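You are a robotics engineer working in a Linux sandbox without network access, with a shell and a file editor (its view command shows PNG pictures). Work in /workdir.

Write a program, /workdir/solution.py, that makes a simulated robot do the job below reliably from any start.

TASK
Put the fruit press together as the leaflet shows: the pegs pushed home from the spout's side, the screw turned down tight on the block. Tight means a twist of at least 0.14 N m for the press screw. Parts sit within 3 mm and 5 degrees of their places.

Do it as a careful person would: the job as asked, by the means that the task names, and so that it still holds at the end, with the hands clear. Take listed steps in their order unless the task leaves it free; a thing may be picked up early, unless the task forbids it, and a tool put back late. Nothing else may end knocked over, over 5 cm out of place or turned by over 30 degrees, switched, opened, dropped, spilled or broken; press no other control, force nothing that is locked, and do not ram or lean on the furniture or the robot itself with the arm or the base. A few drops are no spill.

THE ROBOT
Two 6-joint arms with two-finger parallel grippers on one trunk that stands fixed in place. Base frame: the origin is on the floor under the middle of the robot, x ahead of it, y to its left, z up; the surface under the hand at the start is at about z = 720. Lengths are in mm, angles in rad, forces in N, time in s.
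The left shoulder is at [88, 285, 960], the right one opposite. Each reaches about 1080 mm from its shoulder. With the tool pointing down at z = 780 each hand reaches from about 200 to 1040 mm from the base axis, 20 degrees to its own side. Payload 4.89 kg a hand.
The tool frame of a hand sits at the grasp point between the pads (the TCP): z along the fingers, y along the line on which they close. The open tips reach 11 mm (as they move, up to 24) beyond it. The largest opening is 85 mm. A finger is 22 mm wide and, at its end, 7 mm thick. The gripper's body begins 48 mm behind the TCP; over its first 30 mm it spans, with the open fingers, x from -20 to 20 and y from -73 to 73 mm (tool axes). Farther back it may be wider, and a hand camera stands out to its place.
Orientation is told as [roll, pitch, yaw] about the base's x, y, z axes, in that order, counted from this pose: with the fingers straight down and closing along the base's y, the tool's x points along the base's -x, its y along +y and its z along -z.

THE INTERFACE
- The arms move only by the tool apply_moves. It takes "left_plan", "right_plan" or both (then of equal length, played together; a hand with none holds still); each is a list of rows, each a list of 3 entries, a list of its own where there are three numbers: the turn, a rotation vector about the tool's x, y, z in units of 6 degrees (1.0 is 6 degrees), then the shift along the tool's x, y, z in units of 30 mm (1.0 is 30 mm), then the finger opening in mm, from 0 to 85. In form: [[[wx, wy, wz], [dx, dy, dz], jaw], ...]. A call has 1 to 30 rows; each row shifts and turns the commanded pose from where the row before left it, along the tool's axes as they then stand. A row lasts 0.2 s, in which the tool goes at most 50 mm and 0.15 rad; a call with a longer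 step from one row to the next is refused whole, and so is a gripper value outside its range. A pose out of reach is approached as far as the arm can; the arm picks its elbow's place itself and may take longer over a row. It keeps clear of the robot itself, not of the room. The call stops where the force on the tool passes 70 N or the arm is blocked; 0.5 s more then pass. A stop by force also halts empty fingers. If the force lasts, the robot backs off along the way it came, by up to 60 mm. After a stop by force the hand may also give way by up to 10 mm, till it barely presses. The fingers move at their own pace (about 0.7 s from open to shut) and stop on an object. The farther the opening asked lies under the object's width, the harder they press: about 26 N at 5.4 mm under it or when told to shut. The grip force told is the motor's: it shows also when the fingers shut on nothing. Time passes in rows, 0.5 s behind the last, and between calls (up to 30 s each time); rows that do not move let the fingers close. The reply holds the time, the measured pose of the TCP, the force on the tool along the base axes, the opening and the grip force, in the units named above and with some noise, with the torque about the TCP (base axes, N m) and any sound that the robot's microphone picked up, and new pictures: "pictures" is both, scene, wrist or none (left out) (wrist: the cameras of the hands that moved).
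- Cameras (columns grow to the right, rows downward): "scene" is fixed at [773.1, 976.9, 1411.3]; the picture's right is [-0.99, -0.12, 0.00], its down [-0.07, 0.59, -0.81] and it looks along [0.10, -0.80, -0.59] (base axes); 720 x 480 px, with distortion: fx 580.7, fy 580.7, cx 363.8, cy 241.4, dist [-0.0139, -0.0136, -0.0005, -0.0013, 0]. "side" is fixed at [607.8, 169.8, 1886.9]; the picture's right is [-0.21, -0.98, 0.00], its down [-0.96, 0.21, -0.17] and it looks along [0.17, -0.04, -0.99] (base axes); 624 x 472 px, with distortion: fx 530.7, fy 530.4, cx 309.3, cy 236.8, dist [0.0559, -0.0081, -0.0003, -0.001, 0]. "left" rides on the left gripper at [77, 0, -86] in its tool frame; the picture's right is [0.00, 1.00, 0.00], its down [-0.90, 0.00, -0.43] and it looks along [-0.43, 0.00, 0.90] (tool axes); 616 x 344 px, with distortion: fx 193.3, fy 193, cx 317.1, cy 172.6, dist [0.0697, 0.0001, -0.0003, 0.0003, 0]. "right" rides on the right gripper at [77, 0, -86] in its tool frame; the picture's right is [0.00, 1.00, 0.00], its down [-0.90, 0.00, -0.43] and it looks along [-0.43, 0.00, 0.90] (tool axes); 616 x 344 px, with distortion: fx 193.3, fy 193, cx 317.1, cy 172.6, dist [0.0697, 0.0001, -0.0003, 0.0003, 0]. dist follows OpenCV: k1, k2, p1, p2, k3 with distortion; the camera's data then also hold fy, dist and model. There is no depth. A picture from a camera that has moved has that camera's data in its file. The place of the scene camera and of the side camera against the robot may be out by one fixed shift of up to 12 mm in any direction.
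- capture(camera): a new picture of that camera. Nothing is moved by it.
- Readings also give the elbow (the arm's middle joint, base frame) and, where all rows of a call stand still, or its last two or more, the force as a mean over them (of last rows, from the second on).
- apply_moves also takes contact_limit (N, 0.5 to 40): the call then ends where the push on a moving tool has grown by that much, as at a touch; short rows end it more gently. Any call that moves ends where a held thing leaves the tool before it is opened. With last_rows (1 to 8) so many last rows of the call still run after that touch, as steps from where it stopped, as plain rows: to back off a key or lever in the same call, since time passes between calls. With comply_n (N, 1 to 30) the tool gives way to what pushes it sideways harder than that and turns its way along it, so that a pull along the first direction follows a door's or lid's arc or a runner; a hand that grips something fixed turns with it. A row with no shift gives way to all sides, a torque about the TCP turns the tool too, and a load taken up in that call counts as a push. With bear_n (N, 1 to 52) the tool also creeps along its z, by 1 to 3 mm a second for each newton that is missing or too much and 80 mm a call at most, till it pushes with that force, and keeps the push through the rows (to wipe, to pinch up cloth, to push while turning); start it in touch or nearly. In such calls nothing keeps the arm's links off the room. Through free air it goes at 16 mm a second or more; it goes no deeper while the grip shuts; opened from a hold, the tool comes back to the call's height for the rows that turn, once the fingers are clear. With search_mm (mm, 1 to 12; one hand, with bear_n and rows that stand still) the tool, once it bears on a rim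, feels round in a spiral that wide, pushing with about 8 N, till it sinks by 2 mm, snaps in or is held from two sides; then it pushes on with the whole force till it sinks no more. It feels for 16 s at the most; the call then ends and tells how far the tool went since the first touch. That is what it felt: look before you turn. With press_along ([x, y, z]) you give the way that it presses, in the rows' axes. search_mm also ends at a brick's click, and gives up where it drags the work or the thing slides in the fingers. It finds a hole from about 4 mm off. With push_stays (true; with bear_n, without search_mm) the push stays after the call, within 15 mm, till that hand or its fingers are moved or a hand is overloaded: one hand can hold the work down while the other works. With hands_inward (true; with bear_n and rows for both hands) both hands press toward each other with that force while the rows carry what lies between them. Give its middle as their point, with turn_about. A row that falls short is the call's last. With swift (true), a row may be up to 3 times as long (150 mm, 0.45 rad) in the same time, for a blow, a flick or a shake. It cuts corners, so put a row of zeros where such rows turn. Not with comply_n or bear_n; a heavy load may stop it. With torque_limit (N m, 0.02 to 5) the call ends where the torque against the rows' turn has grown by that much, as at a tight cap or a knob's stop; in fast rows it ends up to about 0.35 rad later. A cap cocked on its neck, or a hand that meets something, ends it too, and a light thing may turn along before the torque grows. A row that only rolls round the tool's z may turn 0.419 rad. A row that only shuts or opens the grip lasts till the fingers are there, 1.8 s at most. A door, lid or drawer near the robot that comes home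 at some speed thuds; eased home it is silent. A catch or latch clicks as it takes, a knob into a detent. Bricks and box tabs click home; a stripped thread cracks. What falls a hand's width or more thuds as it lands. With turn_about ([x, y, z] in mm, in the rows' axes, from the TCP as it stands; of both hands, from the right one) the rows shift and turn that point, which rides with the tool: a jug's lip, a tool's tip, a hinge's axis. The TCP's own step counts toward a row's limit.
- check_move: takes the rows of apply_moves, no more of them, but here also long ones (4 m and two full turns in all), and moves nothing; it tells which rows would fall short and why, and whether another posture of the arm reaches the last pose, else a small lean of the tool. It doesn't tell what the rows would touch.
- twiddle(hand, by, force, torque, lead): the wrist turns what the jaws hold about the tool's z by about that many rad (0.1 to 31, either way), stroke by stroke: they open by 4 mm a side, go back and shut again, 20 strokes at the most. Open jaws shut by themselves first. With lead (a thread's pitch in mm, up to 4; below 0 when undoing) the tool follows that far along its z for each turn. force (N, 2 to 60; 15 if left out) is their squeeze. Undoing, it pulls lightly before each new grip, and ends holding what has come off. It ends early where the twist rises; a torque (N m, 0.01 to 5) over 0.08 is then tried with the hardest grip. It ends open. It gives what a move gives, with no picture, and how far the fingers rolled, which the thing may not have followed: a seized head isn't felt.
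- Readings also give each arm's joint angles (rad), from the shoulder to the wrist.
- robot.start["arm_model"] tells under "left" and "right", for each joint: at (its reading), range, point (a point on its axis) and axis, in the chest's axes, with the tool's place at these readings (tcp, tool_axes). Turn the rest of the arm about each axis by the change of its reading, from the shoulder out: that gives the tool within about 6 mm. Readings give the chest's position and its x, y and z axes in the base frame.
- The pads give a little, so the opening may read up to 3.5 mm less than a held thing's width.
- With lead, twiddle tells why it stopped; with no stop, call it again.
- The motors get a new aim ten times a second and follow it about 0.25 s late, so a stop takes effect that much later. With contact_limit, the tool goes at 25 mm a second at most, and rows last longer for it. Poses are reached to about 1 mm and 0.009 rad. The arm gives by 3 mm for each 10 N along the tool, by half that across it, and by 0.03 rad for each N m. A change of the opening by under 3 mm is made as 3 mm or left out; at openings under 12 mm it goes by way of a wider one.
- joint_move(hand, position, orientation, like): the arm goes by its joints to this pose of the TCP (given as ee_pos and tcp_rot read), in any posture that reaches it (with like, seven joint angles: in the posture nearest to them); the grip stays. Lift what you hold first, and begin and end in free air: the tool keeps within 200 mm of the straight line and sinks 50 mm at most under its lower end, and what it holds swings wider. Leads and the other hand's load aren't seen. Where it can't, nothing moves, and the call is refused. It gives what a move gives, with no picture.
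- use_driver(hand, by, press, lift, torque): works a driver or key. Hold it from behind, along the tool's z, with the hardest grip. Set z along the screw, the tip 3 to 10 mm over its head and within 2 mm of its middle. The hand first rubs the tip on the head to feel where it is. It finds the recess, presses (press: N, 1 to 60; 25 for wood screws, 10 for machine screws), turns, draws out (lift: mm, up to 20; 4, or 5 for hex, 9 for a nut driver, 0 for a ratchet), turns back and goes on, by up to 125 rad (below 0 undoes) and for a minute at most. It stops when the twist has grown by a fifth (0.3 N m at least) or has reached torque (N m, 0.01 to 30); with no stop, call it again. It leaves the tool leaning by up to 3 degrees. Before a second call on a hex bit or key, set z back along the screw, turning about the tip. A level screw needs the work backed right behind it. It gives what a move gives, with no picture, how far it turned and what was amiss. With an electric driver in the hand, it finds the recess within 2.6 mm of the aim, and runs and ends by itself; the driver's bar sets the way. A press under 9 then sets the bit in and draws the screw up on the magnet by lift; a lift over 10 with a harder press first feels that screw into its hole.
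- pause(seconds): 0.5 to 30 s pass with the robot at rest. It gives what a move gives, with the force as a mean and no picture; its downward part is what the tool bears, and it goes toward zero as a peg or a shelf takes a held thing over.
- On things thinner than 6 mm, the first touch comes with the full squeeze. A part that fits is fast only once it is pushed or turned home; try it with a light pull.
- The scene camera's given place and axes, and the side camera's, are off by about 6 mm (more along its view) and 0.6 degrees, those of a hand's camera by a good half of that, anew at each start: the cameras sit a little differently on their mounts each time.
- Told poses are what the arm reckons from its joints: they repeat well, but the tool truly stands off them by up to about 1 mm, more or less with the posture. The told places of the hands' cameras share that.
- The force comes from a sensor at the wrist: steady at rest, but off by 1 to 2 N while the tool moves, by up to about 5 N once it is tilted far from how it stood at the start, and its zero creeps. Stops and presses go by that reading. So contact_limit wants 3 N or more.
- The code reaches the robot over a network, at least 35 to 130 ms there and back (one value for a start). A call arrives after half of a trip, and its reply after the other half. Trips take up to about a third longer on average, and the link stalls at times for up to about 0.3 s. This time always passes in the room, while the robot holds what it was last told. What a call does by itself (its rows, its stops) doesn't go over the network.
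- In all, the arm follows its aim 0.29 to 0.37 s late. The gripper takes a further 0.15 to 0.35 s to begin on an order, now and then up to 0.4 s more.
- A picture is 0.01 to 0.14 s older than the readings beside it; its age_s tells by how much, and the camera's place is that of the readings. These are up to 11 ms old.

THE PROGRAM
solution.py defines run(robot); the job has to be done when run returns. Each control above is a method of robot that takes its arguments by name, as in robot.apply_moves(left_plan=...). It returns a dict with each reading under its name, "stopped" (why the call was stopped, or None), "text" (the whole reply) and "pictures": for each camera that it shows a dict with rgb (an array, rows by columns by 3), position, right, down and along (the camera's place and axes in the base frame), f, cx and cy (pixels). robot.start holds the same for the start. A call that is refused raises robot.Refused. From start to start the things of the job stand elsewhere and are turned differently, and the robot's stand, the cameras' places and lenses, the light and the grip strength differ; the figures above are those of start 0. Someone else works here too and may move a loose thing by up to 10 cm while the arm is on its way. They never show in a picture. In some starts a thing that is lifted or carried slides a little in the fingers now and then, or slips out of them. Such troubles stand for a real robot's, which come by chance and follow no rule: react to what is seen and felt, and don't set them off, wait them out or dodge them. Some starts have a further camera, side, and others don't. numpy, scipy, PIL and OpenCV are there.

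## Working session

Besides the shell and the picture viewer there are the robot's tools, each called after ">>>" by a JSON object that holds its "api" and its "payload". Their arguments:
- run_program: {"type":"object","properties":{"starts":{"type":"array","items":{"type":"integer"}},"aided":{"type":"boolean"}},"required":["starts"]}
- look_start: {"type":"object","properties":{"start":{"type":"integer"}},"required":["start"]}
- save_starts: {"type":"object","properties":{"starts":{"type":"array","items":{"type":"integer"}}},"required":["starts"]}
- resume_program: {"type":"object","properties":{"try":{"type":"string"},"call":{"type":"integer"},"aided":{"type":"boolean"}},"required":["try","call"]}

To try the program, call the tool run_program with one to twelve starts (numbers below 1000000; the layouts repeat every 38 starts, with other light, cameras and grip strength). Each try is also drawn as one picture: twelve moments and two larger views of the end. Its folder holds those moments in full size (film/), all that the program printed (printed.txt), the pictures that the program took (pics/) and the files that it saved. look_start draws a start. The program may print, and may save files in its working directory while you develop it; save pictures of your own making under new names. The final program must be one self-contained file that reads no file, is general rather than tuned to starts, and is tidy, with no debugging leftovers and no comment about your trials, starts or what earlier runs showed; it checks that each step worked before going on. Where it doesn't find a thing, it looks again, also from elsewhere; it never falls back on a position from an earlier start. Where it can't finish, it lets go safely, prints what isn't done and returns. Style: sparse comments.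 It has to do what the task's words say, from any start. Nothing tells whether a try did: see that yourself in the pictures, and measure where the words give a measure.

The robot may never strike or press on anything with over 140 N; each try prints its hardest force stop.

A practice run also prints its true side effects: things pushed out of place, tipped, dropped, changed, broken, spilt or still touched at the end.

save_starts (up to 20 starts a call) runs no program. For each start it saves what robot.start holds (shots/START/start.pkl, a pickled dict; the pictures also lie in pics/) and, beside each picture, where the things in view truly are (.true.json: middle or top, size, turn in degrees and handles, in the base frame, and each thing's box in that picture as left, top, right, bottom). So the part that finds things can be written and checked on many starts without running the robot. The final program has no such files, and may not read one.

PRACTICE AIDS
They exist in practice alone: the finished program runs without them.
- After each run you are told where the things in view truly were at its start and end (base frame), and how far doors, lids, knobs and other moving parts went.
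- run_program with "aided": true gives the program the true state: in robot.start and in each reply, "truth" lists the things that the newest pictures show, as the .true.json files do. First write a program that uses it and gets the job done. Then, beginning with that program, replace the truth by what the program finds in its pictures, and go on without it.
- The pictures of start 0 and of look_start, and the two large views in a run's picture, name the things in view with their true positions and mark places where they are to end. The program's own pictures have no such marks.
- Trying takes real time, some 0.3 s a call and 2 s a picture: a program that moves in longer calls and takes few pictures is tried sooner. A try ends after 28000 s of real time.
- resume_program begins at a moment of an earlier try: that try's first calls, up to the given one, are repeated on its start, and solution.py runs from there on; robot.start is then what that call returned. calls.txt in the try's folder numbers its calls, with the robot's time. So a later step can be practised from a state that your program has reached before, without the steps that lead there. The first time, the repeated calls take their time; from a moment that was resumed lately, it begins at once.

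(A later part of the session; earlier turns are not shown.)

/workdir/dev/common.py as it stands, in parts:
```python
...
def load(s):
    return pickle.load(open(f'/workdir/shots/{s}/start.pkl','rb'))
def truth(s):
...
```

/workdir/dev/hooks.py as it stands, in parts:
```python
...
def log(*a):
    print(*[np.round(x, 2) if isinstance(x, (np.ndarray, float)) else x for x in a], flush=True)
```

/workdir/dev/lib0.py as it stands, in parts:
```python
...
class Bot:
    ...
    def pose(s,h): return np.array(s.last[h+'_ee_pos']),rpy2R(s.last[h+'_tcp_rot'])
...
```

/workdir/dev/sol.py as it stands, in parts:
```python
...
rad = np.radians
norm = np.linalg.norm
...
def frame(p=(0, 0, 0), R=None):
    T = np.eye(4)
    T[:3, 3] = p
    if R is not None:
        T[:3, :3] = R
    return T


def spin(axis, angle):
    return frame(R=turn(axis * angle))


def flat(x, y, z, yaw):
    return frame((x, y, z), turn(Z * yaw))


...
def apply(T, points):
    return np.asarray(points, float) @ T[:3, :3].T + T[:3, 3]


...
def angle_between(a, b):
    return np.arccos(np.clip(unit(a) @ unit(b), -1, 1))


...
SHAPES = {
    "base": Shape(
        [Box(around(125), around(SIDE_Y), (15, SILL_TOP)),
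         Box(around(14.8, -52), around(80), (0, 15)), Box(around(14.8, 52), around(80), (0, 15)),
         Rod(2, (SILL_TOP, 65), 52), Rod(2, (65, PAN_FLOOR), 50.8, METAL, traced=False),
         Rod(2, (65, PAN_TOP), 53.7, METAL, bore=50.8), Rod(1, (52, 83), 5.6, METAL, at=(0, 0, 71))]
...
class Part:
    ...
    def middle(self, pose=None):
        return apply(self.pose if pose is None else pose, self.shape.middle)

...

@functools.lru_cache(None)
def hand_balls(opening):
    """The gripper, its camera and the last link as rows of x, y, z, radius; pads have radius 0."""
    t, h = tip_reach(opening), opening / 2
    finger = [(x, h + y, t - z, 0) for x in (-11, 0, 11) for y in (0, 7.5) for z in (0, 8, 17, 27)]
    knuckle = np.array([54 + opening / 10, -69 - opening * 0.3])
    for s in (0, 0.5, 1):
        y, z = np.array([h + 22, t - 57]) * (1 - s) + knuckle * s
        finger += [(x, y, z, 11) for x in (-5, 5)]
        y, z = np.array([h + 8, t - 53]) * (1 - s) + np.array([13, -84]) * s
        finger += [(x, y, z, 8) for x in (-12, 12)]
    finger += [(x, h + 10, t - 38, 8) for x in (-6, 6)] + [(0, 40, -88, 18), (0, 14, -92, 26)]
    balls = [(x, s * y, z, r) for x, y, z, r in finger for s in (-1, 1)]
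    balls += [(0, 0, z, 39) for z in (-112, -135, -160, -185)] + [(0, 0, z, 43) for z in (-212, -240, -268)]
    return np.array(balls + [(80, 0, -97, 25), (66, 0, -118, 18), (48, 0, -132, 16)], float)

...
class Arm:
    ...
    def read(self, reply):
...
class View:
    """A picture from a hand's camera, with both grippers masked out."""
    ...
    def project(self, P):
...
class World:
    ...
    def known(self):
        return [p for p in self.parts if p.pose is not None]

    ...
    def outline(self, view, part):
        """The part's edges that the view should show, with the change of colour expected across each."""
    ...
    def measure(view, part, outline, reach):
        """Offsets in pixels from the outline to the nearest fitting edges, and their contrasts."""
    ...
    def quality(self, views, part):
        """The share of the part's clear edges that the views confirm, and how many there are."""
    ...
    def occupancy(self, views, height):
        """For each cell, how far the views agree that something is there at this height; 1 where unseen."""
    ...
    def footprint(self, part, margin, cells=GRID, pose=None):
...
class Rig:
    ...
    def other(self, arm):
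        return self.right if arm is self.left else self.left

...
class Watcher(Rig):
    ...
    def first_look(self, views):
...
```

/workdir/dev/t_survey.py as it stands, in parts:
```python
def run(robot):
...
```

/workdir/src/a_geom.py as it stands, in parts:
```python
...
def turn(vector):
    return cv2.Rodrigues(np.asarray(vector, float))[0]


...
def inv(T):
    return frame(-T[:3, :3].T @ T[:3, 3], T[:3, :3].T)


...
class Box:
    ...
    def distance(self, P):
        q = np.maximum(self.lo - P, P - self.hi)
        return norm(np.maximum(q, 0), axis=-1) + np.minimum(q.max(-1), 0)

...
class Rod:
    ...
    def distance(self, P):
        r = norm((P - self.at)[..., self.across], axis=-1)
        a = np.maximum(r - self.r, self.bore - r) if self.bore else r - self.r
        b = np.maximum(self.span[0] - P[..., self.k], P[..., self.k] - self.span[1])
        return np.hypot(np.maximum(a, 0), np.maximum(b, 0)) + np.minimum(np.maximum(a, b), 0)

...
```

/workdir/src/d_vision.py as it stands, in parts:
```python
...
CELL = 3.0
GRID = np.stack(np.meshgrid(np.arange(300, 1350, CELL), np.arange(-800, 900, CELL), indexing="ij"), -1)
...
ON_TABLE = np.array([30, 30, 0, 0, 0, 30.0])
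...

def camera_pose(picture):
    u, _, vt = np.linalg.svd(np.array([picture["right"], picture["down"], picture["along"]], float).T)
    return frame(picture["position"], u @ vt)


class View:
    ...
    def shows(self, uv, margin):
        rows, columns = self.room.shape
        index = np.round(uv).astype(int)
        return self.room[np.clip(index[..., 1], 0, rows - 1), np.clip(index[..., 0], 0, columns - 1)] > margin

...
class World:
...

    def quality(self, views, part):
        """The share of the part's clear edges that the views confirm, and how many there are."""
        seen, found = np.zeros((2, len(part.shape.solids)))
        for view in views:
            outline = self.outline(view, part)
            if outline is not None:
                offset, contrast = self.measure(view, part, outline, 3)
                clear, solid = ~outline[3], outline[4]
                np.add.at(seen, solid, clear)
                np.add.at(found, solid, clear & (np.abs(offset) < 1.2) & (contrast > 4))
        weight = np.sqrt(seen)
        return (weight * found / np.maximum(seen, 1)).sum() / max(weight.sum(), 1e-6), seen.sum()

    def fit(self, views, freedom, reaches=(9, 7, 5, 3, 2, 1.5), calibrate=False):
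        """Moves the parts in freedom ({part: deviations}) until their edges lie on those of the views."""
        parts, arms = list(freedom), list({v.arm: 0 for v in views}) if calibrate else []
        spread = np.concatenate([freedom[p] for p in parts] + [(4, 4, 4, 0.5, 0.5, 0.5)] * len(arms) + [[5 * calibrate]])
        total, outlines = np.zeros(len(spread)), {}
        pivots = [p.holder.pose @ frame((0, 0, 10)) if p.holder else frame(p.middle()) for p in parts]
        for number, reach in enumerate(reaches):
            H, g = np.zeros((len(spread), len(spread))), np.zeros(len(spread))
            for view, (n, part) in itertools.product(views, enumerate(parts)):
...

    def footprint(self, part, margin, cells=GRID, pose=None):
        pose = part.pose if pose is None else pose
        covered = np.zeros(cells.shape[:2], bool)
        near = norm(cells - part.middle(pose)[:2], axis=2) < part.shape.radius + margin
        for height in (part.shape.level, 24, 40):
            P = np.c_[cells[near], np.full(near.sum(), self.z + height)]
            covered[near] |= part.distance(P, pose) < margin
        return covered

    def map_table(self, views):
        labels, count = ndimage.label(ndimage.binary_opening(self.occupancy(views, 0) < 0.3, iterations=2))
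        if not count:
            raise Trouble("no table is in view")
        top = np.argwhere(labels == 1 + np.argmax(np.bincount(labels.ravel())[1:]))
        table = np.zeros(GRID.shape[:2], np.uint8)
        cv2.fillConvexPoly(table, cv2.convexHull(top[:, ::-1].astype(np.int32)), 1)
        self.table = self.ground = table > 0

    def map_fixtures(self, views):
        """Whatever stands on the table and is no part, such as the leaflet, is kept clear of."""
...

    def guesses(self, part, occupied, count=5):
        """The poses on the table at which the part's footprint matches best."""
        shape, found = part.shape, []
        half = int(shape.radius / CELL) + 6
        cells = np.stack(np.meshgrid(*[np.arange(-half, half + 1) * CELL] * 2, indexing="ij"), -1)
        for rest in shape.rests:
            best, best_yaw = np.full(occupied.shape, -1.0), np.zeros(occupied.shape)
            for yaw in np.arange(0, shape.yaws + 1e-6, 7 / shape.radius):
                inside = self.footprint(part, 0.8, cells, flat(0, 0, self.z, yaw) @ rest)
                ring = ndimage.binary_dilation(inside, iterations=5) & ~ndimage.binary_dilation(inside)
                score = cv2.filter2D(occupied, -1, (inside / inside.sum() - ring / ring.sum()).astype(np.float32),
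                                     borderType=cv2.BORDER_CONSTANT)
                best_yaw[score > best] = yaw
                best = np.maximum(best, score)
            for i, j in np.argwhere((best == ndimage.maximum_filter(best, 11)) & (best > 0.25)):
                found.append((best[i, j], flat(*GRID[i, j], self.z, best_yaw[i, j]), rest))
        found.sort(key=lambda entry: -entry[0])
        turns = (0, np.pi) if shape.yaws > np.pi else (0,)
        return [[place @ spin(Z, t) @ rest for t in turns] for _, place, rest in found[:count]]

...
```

```bash
cd /workdir && cat src/e_motion.py src/f_look.py; cat dev/build.sh dev/hooks.py dev/t_survey.py dev/common.py dev/param.py
```

```text
# ---------------------------------------------------------------- moving

def pointing(yaw, lean=0.0):
    """The tool's axes: straight down with the camera behind, leant ahead, then turned by yaw."""
    return turn(Z * yaw) @ turn(-Y * lean) @ DOWN


class Rig:
    """The two arms in the world that they see."""

    def __init__(self, robot):
        self.robot, self.world = robot, World()
        self.left, self.right = self.arms = [Arm(robot, name) for name in HANDS]
        for arm in self.arms:
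            arm.mount = inv(arm.pose) @ camera_pose(robot.start["pictures"][arm.name])

    def other(self, arm):
        return self.right if arm is self.left else self.left

    def note(self, reply):
        for arm in self.arms:
            arm.read(reply)
        return reply

    def play(self, plans, **options):
        """Runs {arm: poses} together. Returns why the call stopped early, if it did."""
        for first in range(0, max(map(len, plans.values())), 30):
            chunks = {arm: poses[first:first + 30] for arm, poses in plans.items()}
            rows = {arm.name + "_plan": arm.rows(chunk, arm.jaw) for arm, chunk in chunks.items()}
            reply = self.note(self.robot.apply_moves(pictures="none", **rows, **options))
            stopped = reply["stopped"] or ("out of reach" if "out of reach" in reply["text"] else None)
            for arm, chunk in chunks.items():
                arm.aim = arm.pose if stopped else chunk[-1]
            if stopped:
                log("   stop:", stopped[:110])
                return stopped
        return None

    def check_grip(self, arm):
        part = arm.held
        if part and arm.width < arm.holding - 10.5 or part and arm.width < 1.5:
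            arm.held = part.holder = part.pose = None
            raise Trouble(f"the {part.kind} slipped out of the {arm.name} hand")

    def line(self, arm, goal, step=30.0, **options):
        stopped = self.play({arm: straight(arm.aim, goal, step)}, **options)
        self.check_grip(arm)
        return stopped

    def move(self, arm, goal, step=30.0):
        """A straight move through free air."""
        if self.line(arm, goal, step) and gap(arm.pose, goal)[0] > 3:
            raise Trouble(f"the {arm.name} arm was stopped on its way")

    def settle(self, arm, goal):
        """Like move, and takes out what error is left."""
        self.move(arm, goal)
        for _ in range(3):
            d, a = gap(arm.pose, goal)
            if d < 0.35 and a < rad(0.3):
                break
            arm.aim = arm.pose
            self.move(arm, goal)
        arm.aim = arm.pose

    def rest(self, seconds=0.5):
        self.note(self.robot.pause(seconds=seconds))

    def set_jaw(self, arm, opening):
        arm.jaw = float(np.clip(opening, 0, 85))
        self.play({arm: [arm.aim]})

    def see(self, arm):
        view = View(self.robot.capture(camera=arm.name)["pictures"][arm.name], arm, self.other(arm))
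        arm.pose = view.tool
        if arm.held:
            arm.held.pose = arm.pose @ arm.held.grip
        return view

    def clearance(self, arm, poses, opening, load=None, ignore=(), alone=False):
        """For each pose, the room between the arm with its load (part, grip) and everything else."""
        balls = np.array([arm.balls(T, opening) for T in poses])
        if load:
            points = np.array([apply(T @ load[1], load[0].shape.points) for T in poses])
            balls = np.concatenate([balls, np.dstack([points, np.zeros(points.shape[:2])])], 1)
        P, r, world = balls[..., :3], balls[..., 3], self.world
        room = P[..., 2] - world.z - r + 8 * (r == 0)
        room = np.minimum(room, np.maximum(lookup(world.fixture_gap, P), P[..., 2] - world.z - 280) - r)
        for part in world.known():
            if part not in ignore and part.holder is not arm and not (load and part is load[0]):
                room = np.minimum(room, part.distance(P) - r)
        if not alone:
            other = self.other(arm)
            theirs = other.balls(other.pose, other.width)
            theirs = theirs[theirs[:, 3] > 10]
            apart = cdist(P.reshape(-1, 3), theirs[:, :3]) - theirs[:, 3]
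            room = np.minimum(room, apart.min(1).reshape(r.shape) - r - 20)
        return room.min(1)

    def raised(self, arm, T, height):
        """The pose at this height, drawn toward the shoulder as far as the reach demands."""
        inward = unit((arm.origin - T[:3, 3]) * (1, 1, 0))
        for back in range(0, 300, 12):
            up = shifted(T, Z * max(height - T[2, 3], 0) + inward * back)
            if arm.solve(up)[1] > 6:
                return up
        return T

    def leg(self, arm, A, B, way):
        """Dense poses from A to B, along a straight line, the long way round or by the joints."""
        if way == "joints":
            a, b = arm.solve(A)[0], arm.solve(B)[0]
            n = 2 + int(max(np.abs(b - a) * (45, 45, 35, 16, 16, 16)))
            return [arm.chain(a + (b - a) * s)[0] for s in np.linspace(0, 1, n)[1:]]
        w = rotvec(B[:3, :3] @ A[:3, :3].T)
        if way == "round" and norm(w) > 1:
            w = w - unit(w) * 2 * np.pi
        n = 2 + int(max(gap(A, B)[0] / 18, norm(w) / 0.06))
        return [frame(A[:3, 3] * (1 - s) + B[:3, 3] * s, turn(w * s) @ A[:3, :3]) for s in np.linspace(0, 1, n)[1:]]

    def route(self, arm, goal, opening):
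        start, load = arm.aim, (arm.held, arm.held.grip) if arm.held else None
        ends = self.clearance(arm, [start, goal], opening, load)
        level = arm.held is not None and arm.held.kind in ("base", "basket")
        top = max(start[2, 3], goal[2, 3])
        best = (-np.inf, None)
        for back, lift in itertools.product((0, 130, 260), (None, 0, 40, 80, 130, 190, 260)):
            corners = [start, goal]
            if lift is not None:
                corners[1:1] = ups = [self.raised(arm, T, top + lift) for T in corners]
                if back:
                    corners[2:2] = [shifted(T, unit((arm.origin - T[:3, 3]) * (1, 1, 0)) * back) for T in ups]
            elif back:
                continue
            for way in ("line", "round") if level else ("line", "joints"):
                middle = len(corners) // 2 - 1
                legs = [self.leg(arm, A, B, way if k == middle else "line")
                        for k, (A, B) in enumerate(zip(corners, corners[1:]))]
                poses = [T for leg in legs for T in leg]
                q = np.array([arm.solve(T)[0] for T in [start] + poses])
                if np.abs(np.diff(q, axis=0)).max() > 0.3:
                    continue
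                if min(map(arm.slack, poses)) < min(2, arm.slack(start) - 1, arm.slack(goal) - 1):
                    continue
                checked = poses[::2]
                away = np.array([[sum(gap(T, end) * np.array([1, 150])) for end in (start, goal)] for T in checked])
                wanted = np.minimum(22, (ends - 2 + 0.15 * away).min(1))
                spare = (self.clearance(arm, checked, opening, load) - wanted).min()
                if spare >= 0:
                    return legs
                best = max(best, (spare, legs), key=lambda entry: entry[0])
                break
        if best[0] < -12:
            raise Trouble(f"the {arm.name} arm has no free way")
        return best[1]

    def travel(self, arm, goal, jaw=None):
        """Goes to the goal round whatever is in the way."""
        arm.aim = arm.pose
        if jaw is not None:
            arm.jaw = jaw
        step, twist = (24, 0.09) if arm.held else (44, 0.14)
        poses, last = [], arm.aim
        for leg in self.route(arm, goal, max(arm.width, arm.jaw)):
            if gap(last, leg[-1])[0] > 0.5 or len(leg) > 1:
                poses += thinned(last, leg, step, twist) + [leg[-1]]
                last = leg[-1]
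        stopped = self.play({arm: poses or [goal]})
        self.check_grip(arm)
        if stopped and gap(arm.pose, goal)[0] > 3:
            raise Trouble(f"the {arm.name} arm was stopped on its way")

    def park(self, arm):
        home = frame((500, arm.side * 480, self.world.z + 290), pointing(0))
        if gap(arm.pose, home)[0] > 20:
            self.travel(arm, home)


# ---------------------------------------------------------------- finding the parts

# x, y (for the left arm), height over the table, yaw and lean in degrees.
STATIONS = [(620, 520, 200, 0, -15), (830, 520, 180, -80, -5), (840, 330, 170, 0, 15), (640, 280, 170, 85, 5),
            (630, 90, 190, 0, -15), (810, 130, 170, -75, 22), (820, 60, 170, 45, 15)]


class Watcher(Rig):
    def tour(self):
        views = []
        for arm in self.arms:
            self.park(self.other(arm))
            for x, y, height, yaw, lean in STATIONS:
                for extra in (0, 60, 120, 180):
                    T = frame((x, y * arm.side, self.world.z + height), pointing(rad(yaw) * arm.side, rad(lean)))
                    T = self.raised(arm, T, T[2, 3] + extra)
                    if arm.slack(T) > 3 and self.clearance(arm, [T], 40)[0] > 25:
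                        self.travel(arm, T, 40)
                        views.append(self.see(arm))
                        break
        return views

    def first_look(self, views):
        world = self.world
        world.map_table(views)
        large = [p for p in world.parts if p.kind not in ("peg", "screw")]
        for reaches in ((6, 5, 4, 3, 2, 2), (3, 2, 2, 1.5)):
            world.detect(views, [p for p in large if p.pose is None])
            if world.known():
                world.fit(views, {p: ON_TABLE for p in world.known()}, reaches, calibrate=True)
        world.detect(views, [p for p in world.parts if p.pose is None])
        world.map_fixtures(views)
#!/bin/bash
# usage: build.sh [extra dev files...]
cd /workdir; cat src/[a-z]_*.py > dev/sol.py; cat dev/sol.py "$@" > solution.py; python3 -m py_compile solution.py


import pickle, time
LOG = []
def log(*a):
    print(*[np.round(x, 2) if isinstance(x, (np.ndarray, float)) else x for x in a], flush=True)
def run(robot):
    rig=Watcher(robot)
    cap=robot.capture; pics=[]
    see=rig.see
    class R:
        def __getattr__(s,k): return getattr(robot,k)
        def capture(s,camera):
            r=cap(camera=camera); pics.append((camera,r['pictures'][camera],{a.name:(a.pose,a.width) for a in rig.arms})); return r
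    rig.robot=R()
    t=time.time()
    views=rig.tour()
    print(time.time()-t,time.process_time())
    pickle.dump((robot.start,pics),open('survey.pkl','wb'))
import json,pickle,glob,numpy as np,cv2
def load(s):
    return pickle.load(open(f'/workdir/shots/{s}/start.pkl','rb'))
def truth(s):
    out={}
    for c in ['side','scene','left','right']:
        try: t=json.load(open(f'/workdir/shots/{s}/pics/000_{c}.true.json'))
        except Exception: continue
        for th in t['things']:
            out[(th['name'],tuple(th['centre']))]=th
    return list(out.values())
from a_geom import *
D=dict(foot_x=51,foot_w=14,foot_l=78,foot_h=16,sill_l=125,sill_w=24,sill_top=54,mx=90,ma=9.5,mb=11,hole_z=32,hole_r=5,
 disc_r=53,disc_top=62,pan_r=55,pan_in=52,pan_top=88,pan_floor=66,sp_r=5,sp_l=88,sp_z=68,
 pa=13,pb=18,p1=38,p2=170,pl=230,ta=8.5,tb=11,ph1=17,ph2=207,ph_r=5,
 bl=125,bw=24,bh=30,nut_r=18,nut_top=38,nut_in=7,bmx=90,bma=9.5,bmb=11,
 head_l=32,head_r=8.3,shaft_r=4.3,peg_l=83,tip_r=3,
 bk_r=42,bk_in=36,bk_h=80,h1a=8,h1b=17,h2a=58,h2b=67,hoop_r=43,pulp=55,
 bd_r=34.5,bd_h=10,bn_r=16,bn_h=46,cap_r=15,
 st=35,st_h=40,st_r=7,
 sc_tip=22,sc_r0=5.5,sc_r=6.3,sc_hub=92,hub_r=11,sc_knob=100,knob_r=27,sc_l=118)
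class A:
    def __init__(s,d): s.__dict__.update(d)
def pm(v,c=0): return (c-v,c+v)
def shapes(d):
    d=A(d); S={}
    s=[Box(pm(d.sill_l),pm(d.sill_w),(d.foot_h,d.sill_top)),Rod(2,(d.sill_top,d.disc_top),d.disc_r),
       Rod(2,(d.disc_top,d.pan_top),d.pan_r,METAL,bore=d.pan_in),Rod(2,(d.disc_top,d.pan_floor),d.pan_in,METAL),
       Rod(1,(d.pan_r-1,d.sp_l),d.sp_r,METAL,at=(0,0,d.sp_z))]
    for k in(-1,1):
        s+=[Box(pm(d.foot_w,k*d.foot_x),pm(d.foot_l),(0,d.foot_h)),Box(pm(d.ma,k*d.mx),pm(d.mb),(d.sill_top-1,d.sill_top+.05),HOLE),
            Rod(1,pm(d.sill_w+.05),d.hole_r,HOLE,at=(k*d.mx,0,d.hole_z))]
    S['base']=s
    S['post']=[Box(pm(d.pa),pm(d.pb),(d.p1,d.p2)),Box(pm(d.ta),pm(d.tb),(4,d.p1)),Box(pm(d.ta),pm(d.tb),(d.p2,d.pl-4)),
        Box(pm(d.ta-2),pm(d.tb-2),(0,4)),Box(pm(d.ta-2),pm(d.tb-2),(d.pl-4,d.pl)),
        Rod(1,pm(d.tb+.05),d.ph_r,HOLE,at=(0,0,d.ph1)),Rod(1,pm(d.tb+.05),d.ph_r,HOLE,at=(0,0,d.ph2))]
    S['beam']=[Box(pm(d.bl),pm(d.bw),(0,d.bh)),Rod(2,(d.bh,d.nut_top),d.nut_r,RED),Rod(2,(d.nut_top-1,d.nut_top+.05),d.nut_in,HOLE)]+[Box(pm(d.bma,k*d.bmx),pm(d.bmb),(d.bh-1,d.bh+.05),HOLE) for k in(-1,1)]
    S['peg']=[Rod(0,(-d.head_l,0),d.head_r,BROWN),Rod(0,(0,d.peg_l-d.head_l-7),d.shaft_r,BROWN),Rod(0,(d.peg_l-d.head_l-7,d.peg_l-d.head_l),d.tip_r,BROWN)]
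    S['basket']=[Rod(2,(0,d.bk_h),d.bk_r,bore=d.bk_in),Rod(2,(0,d.pulp),d.bk_in),Rod(2,(d.h1a,d.h1b),d.hoop_r,RED,bore=d.bk_r-.5),Rod(2,(d.h2a,d.h2b),d.hoop_r,RED,bore=d.bk_r-.5)]
    S['block']=[Rod(2,(0,d.bd_h),d.bd_r),Rod(2,(d.bd_h,d.bn_h-1),d.bn_r),Rod(2,(d.bn_h-1,d.bn_h),d.cap_r,METAL)]
    S['stand']=[Box(pm(d.st),pm(d.st),(0,d.st_h)),Rod(2,(d.st_h-1,d.st_h+.05),d.st_r,HOLE)]
    S['screw']=[Rod(2,(0,d.sc_tip),d.sc_r0,METAL),Rod(2,(d.sc_tip,d.sc_hub),d.sc_r,METAL),Rod(2,(d.sc_hub,d.sc_knob),d.hub_r,RED),Rod(2,(d.sc_knob,d.sc_l),d.knob_r,RED)]
    return S
def truth_pose(t):
    n=t['name'];c=np.array(t['centre']);y=rad(t['yaw'])
    if n=='press base': T=flat(*c[:2],720,y+np.pi); return 'base',T@frame((0,-6.5,0))
    if n=='press beam': return 'beam',flat(*c[:2],720,y)
    if n=='press post': return 'post',flat(c[0],c[1],738,y)@spin(X,-np.pi/2)@frame((0,0,-115))
    if n=='press peg': return 'peg',flat(c[0],c[1],728,y+np.pi/2)@frame((-9.5,0,0))
    if n=='slatted basket': return 'basket',flat(*c[:2],720,y)
    if n=='pressing block': return 'block',flat(*c[:2],720,y)
    if n=='screw block': return 'stand',flat(*c[:2],720,y)
    if n=='press screw': return 'screw',flat(c[0],c[1],737,y)@spin(Y,-rad(80))@frame((0,0,-59))
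```

```bash
cd /workdir && nproc && free -g | head -2 && cat dev/vis0.py | head -60; ls runs; ls runs/007_start1; python3 - <<'E'
import sys; sys.path.insert(0,'dev')
from common import *
for t in truth(1): print({k:t[k] for k in t if k!='box'})
E
```

```text
2
               total        used        free      shared  buff/cache   available
Mem:               3           0           3           0           0           3
import sys; sys.path[:0]=['/workdir/src','/workdir/dev']
from param import *
import pickle
def pose_of(st,h): return frame(st[h+'_ee_pos'],Rotation.from_euler('xyz',st[h+'_tcp_rot']).as_matrix()@DOWN)
class View:
    def __init__(s,pic,hand,tool):
        s.rgb=pic['rgb'];s.hand=hand;s.tool=tool
        R=np.array([pic['right'],pic['down'],pic['along']]).T
        u,_,vt=np.linalg.svd(R); s.told=frame(pic['position'],u@vt); s.T=s.told.copy()
        s.f=np.array([pic['f'],pic.get('fy',pic['f'])]);s.c=np.array([pic['cx'],pic['cy']]);s.k=np.array(pic.get('dist',[0]*5),float)
        s.K=np.array([[s.f[0],0,s.c[0]],[0,s.f[1],s.c[1]],[0,0,1]])
        s.im=cv2.GaussianBlur(s.rgb.astype(np.float32),(0,0),0.6)
    def project(s,P,T=None):
        C=apply(inv(s.T if T is None else T),P); z=np.maximum(C[...,2],1e-3); x,y=C[...,0]/z,C[...,1]/z
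        r2=np.minimum(x*x+y*y,6); k1,k2,p1,p2,k3=s.k; g=1+r2*(k1+r2*(k2+r2*k3))
        return np.stack([x*g+2*p1*x*y+p2*(r2+2*x*x),y*g+p1*(r2+2*y*y)+2*p2*x*y],-1)*s.f+s.c
def cast(things,eye,d):
    t=np.full(len(d),np.inf);stuff=np.zeros(len(d),int);face=np.full(len(d),-1)
    for n,(S,T) in enumerate(things):
        o=apply(inv(T),eye);e=d@T[:3,:3]
        for m,s in enumerate(S):
            u,f=s.hit(o,e);k=u<t
            t[k]=u[k];stuff[k]=s.stuff;face[k]=(n*50+m)*4+f[k]
    return t,stuff,face
def samples(S,eye,step):
    E=[e for s in S if s.traced for e in s.edges(eye,step)]
    return np.vstack([e[0] for e in E]),np.vstack([e[1] for e in E])
def draw(v,things,sc=3,box=None):
    im=cv2.resize(v.rgb[:,:,::-1],None,fx=sc,fy=sc,interpolation=cv2.INTER_CUBIC)
    eye=v.T[:3,3]
    for S,T in things:
        P,_=samples(S,apply(inv(T),eye),2.5);W=apply(T,P);r=norm(W-eye,axis=1)
        t,_,_=cast(things,eye,(W-eye)/r[:,None]);k=(t>r-1)&(apply(inv(v.T),W)[:,2]>10)
        for u in v.project(W[k]):
            if np.abs(u).max()<2000: cv2.circle(im,tuple(np.round((u+.5)*sc-.5).astype(int).tolist()),1,(0,255,0),-1)
    return im
def load_log(f):
    L=pickle.load(open(f,'rb'))
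    return L,[View(e['pic'],e['cam'],pose_of(e['state'],e['cam']) if e['cam'] in HANDS else None) for e in L]
def tip_reach(w): return np.sqrt(57.5**2-(w/2-5.5)**2)-33
def finger_hulls(w):
    t=tip_reach(w);h=w/2;out=[]
    for s in(-1,1):
        for pts in ([(11,h,t),(11,h+7.5,t),(11,h,t-38),(11,h+9,t-38)],
                    [(14,h+7,t-24),(14,h+16,t-30),(14,h+32,t-57),(14,h+2,t-57),(14,h+2,t-38)],
                    [(20,h+2,t-48),(20,h+14,t-48),(20,8,-84),(20,20,-90)],
                    [(14,h+32,t-55),(14,h+20,t-55),(14,66,-75),(14,30,-90)]):
            out.append(np.array([(k*x,s*y,z) for x,y,z in pts for k in(-1,1)]))
    out.append(np.array([(k*20,s*37,z) for k in(-1,1) for s in(-1,1) for z in(-68,-90)]))
    return out
def hand_mask(v,w,grow=4):
    m=np.zeros(v.rgb.shape[:2],np.uint8)
    for H in finger_hulls(w):
        cv2.fillConvexPoly(m,cv2.convexHull(np.round(v.project(apply(v.tool,H))).astype(np.int32)),1)
    return cv2.dilate(m,cv2.getStructuringElement(cv2.MORPH_ELLIPSE,(2*grow+1,)*2))>0
def sample(im,uv):
    sh=uv.shape[:-1]
    out=np.stack([ndimage.map_coordinates(im[...,c],[uv[...,1].ravel(),uv[...,0].ravel()],order=1,mode='nearest') for c in range(im.shape[2])],-1)
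    return out.reshape(*sh,-1)
def rays(v,uv):
003_start0
004_start5
005_start0
006_start0
007_start1
007_start11
007_start13
007_start16
007_start2
007_start21
007_start22
007_start28
007_start30
007_start31
007_start37
007_start4
calls.txt
film
film.png
pics
printed.txt
solution.py
survey.pkl
{'name': 'press base', 'centre': [870.0, -40.0, 764.0], 'size': [250.0, 163.0, 89.0], 'yaw': -86.0, 'tilt': 0, 'foot_top_z': [720.0, 809.0]}
{'name': 'press post', 'centre': [809.0, 171.0, 738.0], 'size': [26.0, 36.0, 230.0], 'yaw': -84.0, 'tilt': 90, 'foot_top_z': [720.0, 756.0]}
{'name': 'press post', 'centre': [802.0, 244.0, 738.0], 'size': [26.0, 36.0, 230.0], 'yaw': -98.0, 'tilt': 90, 'foot_top_z': [720.0, 756.0]}
{'name': 'press peg', 'centre': [686.0, 93.0, 728.0], 'size': [17.0, 17.0, 83.0], 'yaw': -93.0, 'tilt': 90, 'foot_top_z': [720.0, 737.0]}
{'name': 'press peg', 'centre': [714.0, 37.0, 728.0], 'size': [17.0, 17.0, 83.0], 'yaw': -79.0, 'tilt': 90, 'foot_top_z': [720.0, 737.0]}
{'name': 'press peg', 'centre': [706.0, -23.0, 728.0], 'size': [17.0, 17.0, 83.0], 'yaw': -70.0, 'tilt': 90, 'foot_top_z': [720.0, 737.0]}
{'name': 'press peg', 'centre': [695.0, -90.0, 728.0], 'size': [17.0, 17.0, 83.0], 'yaw': -112.0, 'tilt': 90, 'foot_top_z': [720.0, 737.0]}
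{'name': 'slatted basket', 'centre': [1049.0, -199.0, 760.0], 'size': [85.0, 86.0, 80.0], 'yaw': -68.0, 'tilt': 0, 'foot_top_z': [720.0, 800.0]}
{'name': 'pressing block', 'centre': [687.0, -364.0, 743.0], 'size': [69.0, 69.0, 46.0], 'yaw': -85.0, 'tilt': 0, 'foot_top_z': [720.0, 766.0]}
{'name': 'press beam', 'centre': [820.0, 329.0, 739.0], 'size': [250.0, 48.0, 38.0], 'yaw': -1.0, 'tilt': 0, 'foot_top_z': [720.0, 758.0]}
{'name': 'press screw', 'centre': [820.0, -473.0, 737.0], 'size': [50.0, 58.0, 118.0], 'yaw': -149.0, 'tilt': 80, 'foot_top_z': [701.0, 772.0]}
{'name': 'screw block', 'centre': [790.0, -340.0, 740.0], 'size': [70.0, 70.0, 40.0], 'yaw': -90.0, 'tilt': 0, 'foot_top_z': [720.0, 760.0]}
```

```bash
cd /workdir && cat > dev/off.py <<'E'
"""offline helpers"""
import sys,pickle,time,types,json,glob
sys.path[:0]=['/workdir/dev','/workdir/src']
import numpy as np, cv2
import sol
from sol import *
from common import truth, load
def _log(*a): print(*[np.round(x,2) if isinstance(x,(np.ndarray,float)) else x for x in a],flush=True)
sol.log=_log
def truth_pose(t):
    n=t['name'];c=np.array(t['centre']);y=rad(t['yaw'])
    if n=='press base': T=flat(*c[:2],720,y+np.pi); return 'base',T@frame((0,-1.5,0))
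    if n=='press beam': return 'beam',flat(*c[:2],720,y)
    if n=='press post': return 'post',flat(c[0],c[1],737.5,y)@spin(X,-np.pi/2)@frame((0,0,-115))
    if n=='press peg': return 'peg',flat(c[0],c[1],728.3,y+np.pi/2)@frame((-9.5,0,0))
    if n=='slatted basket': return 'basket',flat(*c[:2],720,y)
    if n=='pressing block': return 'block',flat(*c[:2],720,y)
    if n=='screw block': return 'stand',flat(*c[:2],720,y)
    if n=='press screw': return 'screw',flat(c[0],c[1],737,y)@spin(Y,-rad(80))@frame((0,0,-59))
    return None,None
class FakeRobot:
    def __init__(s,start): s.start=start
def survey(f,cls=None):
    start,pics=pickle.load(open(f,'rb'))
    rig=(cls or Watcher)(FakeRobot(start)); views=[]
    for cam,pic,st in pics:
        for a in rig.arms: a.pose,a.width=st[a.name]
        arm=rig.left if cam=='left' else rig.right
        v=View(pic,arm,rig.other(arm)); v.rgb=pic['rgb']; views.append(v)
    return rig,views
def compare(world,s):
    T=[truth_pose(t) for t in truth(s%38)]; out=[]
    for p in world.parts:
        if p.pose is None: out.append(f'{p.kind}:MISSING'); continue
        c=[(norm(p.middle()-p.middle(t)),t) for k,t in T if k==p.kind]
        if not c: out.append(f'{p.kind}:notruth'); continue
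        d,t=min(c,key=lambda e:e[0])
        ax={'base':1,'beam':0,'post':2,'peg':0,'screw':2}.get(p.kind)
        a=0 if ax is None else np.degrees(angle_between(p.pose[:3,ax],t[:3,ax]))
        if p.kind=='beam': a=min(a,180-a)
        out.append(f'{p.kind}:{d:.1f}/{a:.0f}'+('!!!' if d>4 or a>5 else ''))
    return ' '.join(out)
def draw(world,v,sc=2,parts=None):
    im=cv2.resize(np.clip(v.image,0,255).astype(np.uint8)[:,:,::-1],None,fx=sc,fy=sc,interpolation=cv2.INTER_CUBIC)
    for p in parts or world.known():
        o=world.outline(v,p)
        if o is None: continue
        off,con=world.measure(v,p,o,3)
        for u,g,vg in zip(v.project(apply(p.pose,o[0])),(np.abs(off)<1.2)&(con>4),o[3]):
            cv2.circle(im,tuple(np.round((u+.5)*sc-.5).astype(int).tolist()),1,(255,255,0) if vg else (0,255,0) if g else (0,0,255),-1)
    return im
E
cat > dev/td.py <<'E'
from off import *
sol.log=lambda *a:None
for s in map(int,sys.argv[1:]):
    rig,views=survey(f'/workdir/runs/007_start{s}/survey.pkl')
    t=time.process_time()
    rig.first_look(views)
    w=rig.world
    print(s,round(time.process_time()-t,1),'z',round(w.z,2),compare(w,s))
    print('   q',' '.join(f'{w.quality(views,p)[0]:.2f}' for p in w.known()),np.round(rig.left.correction,1),np.round(rig.right.correction,1))
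E
dev/build.sh; cd dev; python3 td.py 1 2
```

```text
1 26.0 z 719.45 base:3.7/180!!! beam:0.8/0 post:0.7/1 post:0.9/1 basket:0.8/0 stand:0.9/0 block:1.3/0 screw:1.4/1 peg:0.9/0 peg:1.2/0 peg:0.8/0 peg:0.8/0
   q 0.81 0.93 0.89 0.90 0.86 0.97 0.88 0.79 0.87 0.87 0.85 0.88 [-1.   2.2  1.1 -0.2  0.8  0.2] [ 3.1 -0.3  4.3  0.2  0.3 -0.1]
2 34.7 z 720.14 base:0.2/0 beam:0.2/0 post:0.2/0 post:MISSING basket:0.5/0 stand:0.5/0 block:0.6/0 screw:0.8/1 peg:0.4/0 peg:0.8/0 peg:0.7/0 peg:0.8/0
   q 0.85 0.86 0.96 0.91 0.97 0.89 0.69 0.84 0.91 0.87 0.85 [ 0.6 -2.4 -5.6 -0.  -0.2  0.1] [-0.6  3.4 -3.   0.6  0.5  0.1]
```

```bash
cd /workdir/dev && cat > tp.py <<'E'
from off import *
import cProfile,pstats
s=int(sys.argv[1])
rig,views=survey(f'/workdir/runs/007_start{s}/survey.pkl')
cProfile.run('rig.first_look(views)','/tmp/p.out')
pstats.Stats('/tmp/p.out').sort_stats('cumtime').print_stats(22)
w=rig.world
o=w.occupancy(views,14)
im=cv2.cvtColor((o*255).astype(np.uint8),cv2.COLOR_GRAY2BGR)
for p in w.known(): im[w.footprint(p,0.8),2]=0
im[~w.table,0]=128
im[w.fixture_gap<1,1]=0
cv2.imwrite('v/occ.png',cv2.resize(im[::-1,::-1],None,fx=1.6,fy=1.6))
E
python3 tp.py 2 | cut -c1-150
```

```text
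detect base 0.5
detect beam 0.67
detect post 0.5
detect post 0.5
detect basket 0.5
detect stand 0.5
detect block 0.55
detect base 0.78
detect post 0.99
detect post 0.5
detect basket 0.85
detect stand 0.87
detect post 0.5
detect screw 0.68
detect peg 0.84
detect peg 0.9
detect peg 0.88
detect peg 0.83
Fri Jan  1 21:01:43 2027    /tmp/p.out

         4318291 function calls (4318283 primitive calls) in 36.473 seconds

   Ordered by: cumulative time
   List reduced from 248 to 22 due to restriction <22>

   ncalls  tottime  percall  cumtime  percall filename:lineno(function)
        1    0.000    0.000   36.473   36.473 {built-in method builtins.exec}
        1    0.000    0.000   36.473   36.473 <string>:1(<module>)
        1    0.000    0.000   36.473   36.473 /workdir/dev/sol.py:903(first_look)
        3    0.019    0.006   35.184   11.728 /workdir/dev/sol.py:678(detect)
       18    1.153    0.064   26.282    1.460 /workdir/dev/sol.py:655(guesses)
     1623   14.029    0.009   14.029    0.009 {filter2D}
     1703    0.903    0.001   11.099    0.007 /workdir/dev/sol.py:627(footprint)
     5109    0.512    0.000    9.090    0.002 /workdir/dev/sol.py:257(distance)
   151831    7.761    0.000    7.761    0.000 {method 'reduce' of 'numpy.ufunc' objects}
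     5109    0.045    0.000    7.717    0.002 /workdir/dev/sol.py:197(distance)
    18786    1.151    0.000    6.914    0.000 /workdir/dev/sol.py:109(distance)
      100    0.231    0.002    5.542    0.055 /workdir/dev/sol.py:578(fit)
     1820    0.248    0.000    4.467    0.002 /workdir/dev/sol.py:520(outline)
    24337    0.018    0.000    4.226    0.000 {method 'max' of 'numpy.ndarray' objects}
        9    0.258    0.029    2.404    0.267 /workdir/dev/sol.py:616(occupancy)
    12828    1.316    0.000    1.847    0.000 /workdir/dev/sol.py:464(project)
     1104    0.241    0.000    1.463    0.001 /workdir/dev/sol.py:502(cast)
    44306    0.444    0.000    1.404    0.000 /workdir/dev/sol.py:86(line_points)
    43581    0.069    0.000    1.354    0.000 /workdir/dev/sol.py:113(edges)
     1948    0.310    0.000    1.322    0.001 /workdir/dev/sol.py:546(measure)
```

View /workdir/dev/v/occ.png

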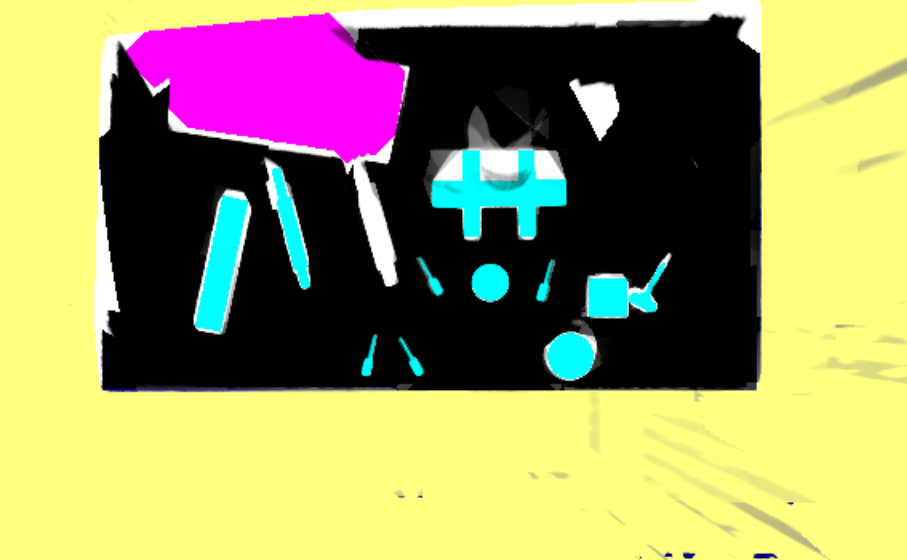

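```bash
cd /workdir && python3 - <<'E'
import re
p='src/d_vision.py'; s=open(p).read()
a=s.index('    def quality(self'); b=s.index('    def fit(self')
s=s[:a]+'''    def quality(self, views, part, tolerance=1.2):
        """The share of the part's clear edges that the views confirm, and the weight of that evidence."""
        seen, found = np.zeros((2, len(part.shape.solids)))
        for view in views:
            outline = self.outline(view, part)
            if outline is not None:
                offset, contrast = self.measure(view, part, outline, 3)
                clear, solid = ~outline[3], outline[4]
                np.add.at(seen, solid, clear)
                np.add.at(found, solid, clear & (np.abs(offset) < tolerance) & (contrast > 4))
        weight = np.sqrt(seen)
        return (weight * found / np.maximum(seen, 1)).sum() / max(weight.sum(), 1e-6), weight.sum()

'''+s[b:]
a=s.index('    def footprint(self'); b=s.index('    def map_table(self')
s=s[:a]+'''    def footprint(self, part, margin):
        covered = np.zeros(GRID.shape[:2], bool)
        near = norm(GRID - part.middle()[:2], axis=2) < part.shape.radius + margin
        for height in (part.shape.level, 24, 40):
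            covered[near] |= part.distance(np.c_[GRID[near], np.full(near.sum(), self.z + height)]) < margin
        return covered

'''+s[b:]
a=s.index('    def guesses(self')
s=s[:a]+'''    def guesses(self, part, occupied, count=8):
        """The poses on the table at which the part's footprint matches best."""
        shape, found = part.shape, []
        skip = 2 if shape.radius > 100 else 1
        occupied = cv2.blur(occupied, (2 * skip - 1,) * 2)[::skip, ::skip]
        half = int((shape.radius + 18) / (CELL * skip))
        for number, rest in enumerate(shape.rests):
            best, best_yaw = np.full(occupied.shape, -1.0), np.zeros(occupied.shape)
            plan = template(part.kind, number)
            for yaw in np.arange(0, shape.yaws + 1e-6, 8 / shape.radius):
                M = turn(Z * yaw)[:2, :2] * CELL * skip
                M = np.c_[M, len(plan) // 2 - M @ (half, half)]
                kernel = cv2.warpAffine(plan, M, (2 * half + 1,) * 2, flags=cv2.WARP_INVERSE_MAP | cv2.INTER_LINEAR)
                score = cv2.filter2D(occupied, -1, kernel * (CELL * skip) ** 2, borderType=cv2.BORDER_CONSTANT)
                best_yaw[score > best] = yaw
                best = np.maximum(best, score)
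            for i, j in np.argwhere((best == ndimage.maximum_filter(best, 13)) & (best > 0.25)):
                found.append((best[i, j], flat(*GRID[i * skip, j * skip], self.z, best_yaw[i, j]), rest))
        found.sort(key=lambda entry: -entry[0])
        turns = (0, np.pi) if shape.yaws > np.pi else (0,)
        return [[place @ spin(Z, t) @ rest for t in turns] for _, place, rest in found[:count]]

    def freedom(self, part):
        return ON_TABLE + (0, 0, 1, 2, 2, 0) if part.kind == "screw" else ON_TABLE

    def detect(self, views, parts, tolerance=1.2):
        """Looks for these parts, of unknown place, on the table."""
        maps, inner = {}, ndimage.binary_erosion(self.table, iterations=3) & self.ground
        for part in parts:
            level = part.shape.level
            if level not in maps:
                maps[level] = self.occupancy(views, level) * inner
            occupied = maps[level].copy()
            for other in self.known():
                occupied[self.footprint(other, 7)] = 0
            best = (0.55, None)
            for variants in self.guesses(part, occupied):
                spot = part.middle(variants[0])
                near = sorted(views, key=lambda v: norm(v.eye - spot) + 1e3 * (not v.shows(v.project(spot), 12)))[:4]
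                fits = []
                for part.pose in variants:
                    self.fit(near, {part: self.freedom(part)})
                    fits.append((*self.quality(near, part, tolerance), part.pose))
                score, weight, pose = max(fits, key=lambda entry: (entry[0] - 0.4) * entry[1])
                if score > best[0] and weight > 7:
                    best = (score, pose)
                if best[0] > 0.72:
                    break
            part.pose = best[1]
            log("detect", part.kind, round(best[0], 2))
'''
s=s.replace('''def camera_pose(picture):''','''@functools.lru_cache(None)
def template(kind, rest):
    """A part's footprint by the millimetre, with a ring of opposite weight round it."""
    shape = SHAPES[kind]
    span = np.arange(-int(shape.radius) - 20, int(shape.radius) + 21.0)
    inside = np.zeros((len(span),) * 2, bool)
    for height in (shape.level, 24, 40):
        P = np.stack(np.meshgrid(span, span, [height], indexing="ij"), -1)[:, :, 0]
        inside |= shape.distance(apply(inv(shape.rests[rest]), P)) < 0.8
    outside = ndimage.distance_transform_edt(~inside)
    ring = (outside > 3) & (outside < 15)
    return cv2.blur((inside / inside.sum() - ring / ring.sum()).astype(np.float32), (3, 3))


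def camera_pose(picture):''')
open(p,'w').write(s)
p='src/f_look.py'; s=open(p).read()
a=s.index('    def first_look')
s=s[:a]+'''    def first_look(self, views):
        """Finds all parts; a rough first pass serves to learn how the cameras sit on their mounts."""
        world = self.world
        for tolerance, reaches in ((2.6, (7, 6, 5, 4, 3, 3, 2, 2)), (1.2, (3, 2, 2, 1.5))):
            for part in world.parts:
                part.pose = None
            world.map_table(views)
            world.detect(views, [p for p in world.parts if tolerance < 2 or p.kind != "screw"], tolerance)
            if world.known():
                world.fit(views, {p: world.freedom(p) for p in world.known()}, reaches, calibrate=True)
        world.detect(views, [p for p in world.parts if p.pose is None])
        world.map_fixtures(views)
'''
open(p,'w').write(s)
E
dev/build.sh; cd dev; (python3 td.py 1 2 4 11 13 16 > v/a.txt & python3 td.py 21 22 28 30 31 37 > v/b.txt; wait); cat v/a.txt v/b.txt
```

```text
1 21.7 z 719.26 base:1.1/0 beam:0.9/0 post:0.9/1 post:1.0/1 basket:0.8/0 stand:1.0/0 block:1.4/0 screw:1.7/1 peg:0.9/0 peg:1.3/0 peg:1.0/0 peg:0.9/0
   q 0.83 0.92 0.89 0.90 0.83 0.97 0.89 0.78 0.88 0.89 0.86 0.88 [-1.2  1.9  1.3 -0.2  0.9  0.2] [ 3.1 -0.7  4.5  0.1  0.3 -0.1]
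2 19.9 z 720.28 base:0.3/0 beam:0.3/0 post:0.3/0 post:MISSING basket:0.6/0 stand:0.6/0 block:0.7/0 screw:0.7/1 peg:1.0/0 peg:0.5/0 peg:0.9/0 peg:0.9/0
   q 0.85 0.86 0.97 0.91 0.97 0.91 0.67 0.84 0.83 0.86 0.93 [ 0.4 -2.3 -5.8 -0.  -0.2  0.1] [-0.7  3.6 -3.   0.7  0.5  0.1]
4 21.9 z 720.58 base:0.8/0 beam:0.7/0 post:0.8/0 post:1.0/0 basket:0.6/0 stand:0.6/0 block:1.2/0 screw:0.6/1 peg:1.5/0 peg:1.3/0 peg:1.3/0 peg:0.9/0
   q 0.85 0.90 0.92 0.88 0.82 0.99 0.97 0.75 0.83 0.86 0.87 0.89 [ 3.7  5.4 -4.9 -0.  -0.5 -0.8] [-1.6  0.3 -0.3  0.3 -0.2  0.5]
11 19.8 z 720.67 base:1.1/0 beam:0.8/0 post:1.2/0 post:0.8/1 basket:0.7/0 stand:0.7/0 block:0.8/0 screw:1.9/1 peg:0.8/0 peg:0.9/1 peg:1.3/0 peg:0.8/0
   q 0.83 0.93 0.89 0.95 0.90 1.00 0.95 0.68 0.88 0.90 0.86 0.89 [ 3.2 -1.8  3.5 -0.6 -0.1 -0.2] [-2.2 -0.2 -1.2  0.3 -0.6 -0. ]
13 20.0 z 720.26 base:0.7/0 beam:0.6/0 post:0.7/1 post:0.5/0 basket:0.7/0 stand:0.8/0 block:1.2/0 screw:0.5/0 peg:0.6/1 peg:0.8/0 peg:1.6/1 peg:0.8/0
   q 0.86 0.96 0.95 0.95 0.93 0.96 0.96 0.68 0.84 0.90 0.86 0.88 [-0.  -0.3  0.   0.5  0.1  0.2] [-0.5 -0.3  4.7 -0.   0.2  0.2]
16 19.5 z 719.62 base:1.0/0 beam:1.3/1 post:1.4/0 post:0.7/0 basket:0.6/0 stand:0.4/0 block:0.9/0 screw:1.0/1 peg:1.5/0 peg:1.7/0 peg:0.9/0 peg:1.3/1
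   q 0.83 0.94 0.91 0.94 0.89 0.97 0.92 0.62 0.92 0.89 0.90 0.90 [ 0.1 -0.1  3.  -0.6  0.6 -0. ] [ 4.3  1.4  2.5 -0.2  0.2  0.2]
21 21.3 z 719.67 base:1.1/0 beam:0.4/0 post:0.7/0 post:1.0/0 basket:1.3/0 stand:1.7/0 block:1.3/0 screw:2.1/1 peg:1.0/1 peg:1.7/0 peg:1.4/0 peg:1.0/1
   q 0.82 0.92 0.84 0.94 0.87 0.96 0.92 0.80 0.87 0.92 0.90 0.89 [-0.7  3.4 -2.5  0.1 -0.2  0.2] [ 0.9 -0.9  2.6 -0.4  0.7 -0.1]
22 23.7 z 720.68 base:1.0/0 beam:0.9/0 post:0.9/0 post:1.0/0 basket:0.8/0 stand:1.0/0 block:1.4/0 screw:0.7/0 peg:1.0/0 peg:0.8/0 peg:0.9/0 peg:0.8/1
   q 0.86 0.95 0.94 0.93 0.90 0.99 0.89 0.59 0.86 0.89 0.89 0.91 [ 0.5 -2.4 -4.8  0.3 -0.4 -0.1] [ 1.5 -2.8  0.9  0.3  0.  -0. ]
28 22.4 z 720.26 base:0.8/0 beam:1.5/0 post:0.8/0 post:1.1/0 basket:0.5/0 stand:0.4/0 block:1.0/0 screw:0.4/1 peg:0.5/0 peg:1.2/0 peg:1.4/0 peg:0.4/0
   q 0.87 0.97 0.93 0.94 0.91 0.99 0.90 0.63 0.89 0.88 0.88 0.87 [ 2.9 -2.1 -0.5  0.2 -0.3 -0.9] [ 1.4  1.5  4.1  0.4 -0.8 -0.4]
30 21.9 z 721.07 base:1.8/0 beam:1.9/0 post:1.3/0 post:1.4/0 basket:1.8/0 stand:1.8/0 block:1.4/0 screw:1.9/0 peg:1.9/1 peg:1.9/1 peg:1.4/1 peg:1.9/0
   q 0.85 0.93 0.95 0.91 0.88 0.94 0.93 0.69 0.80 0.78 0.85 0.91 [ 2.1 -0.9  6.5 -0.   0.2 -0.1] [ 1.4 -0.4  7.4  0.4 -0.2 -0.2]
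31 19.1 z 720.52 base:1.2/0 beam:0.6/0 post:0.8/0 post:0.7/0 basket:0.9/0 stand:0.9/0 block:0.7/0 screw:0.5/0 peg:0.7/0 peg:0.8/0 peg:0.8/0 peg:1.2/0
   q 0.82 0.93 0.91 0.88 0.92 0.95 0.95 0.59 0.82 0.79 0.85 0.90 [-1.   1.  -2.1 -0.7 -0.1  0.4] [ 2.1  1.7 -2.9 -0.1  0.2 -0.7]
37 22.0 z 721.06 base:1.1/1 beam:1.6/0 post:1.3/0 post:1.3/0 basket:1.3/0 stand:1.1/0 block:1.2/0 screw:3.0/0 peg:1.4/0 peg:1.8/0 peg:1.1/0 peg:1.4/0
   q 0.90 0.92 0.90 0.93 0.91 1.00 0.92 0.61 0.83 0.84 0.91 0.91 [-3.1 -0.1 -7.2  0.3  0.1  0.2] [ 2.6  1.6  5.6  0.4  0.3 -0.1]
```

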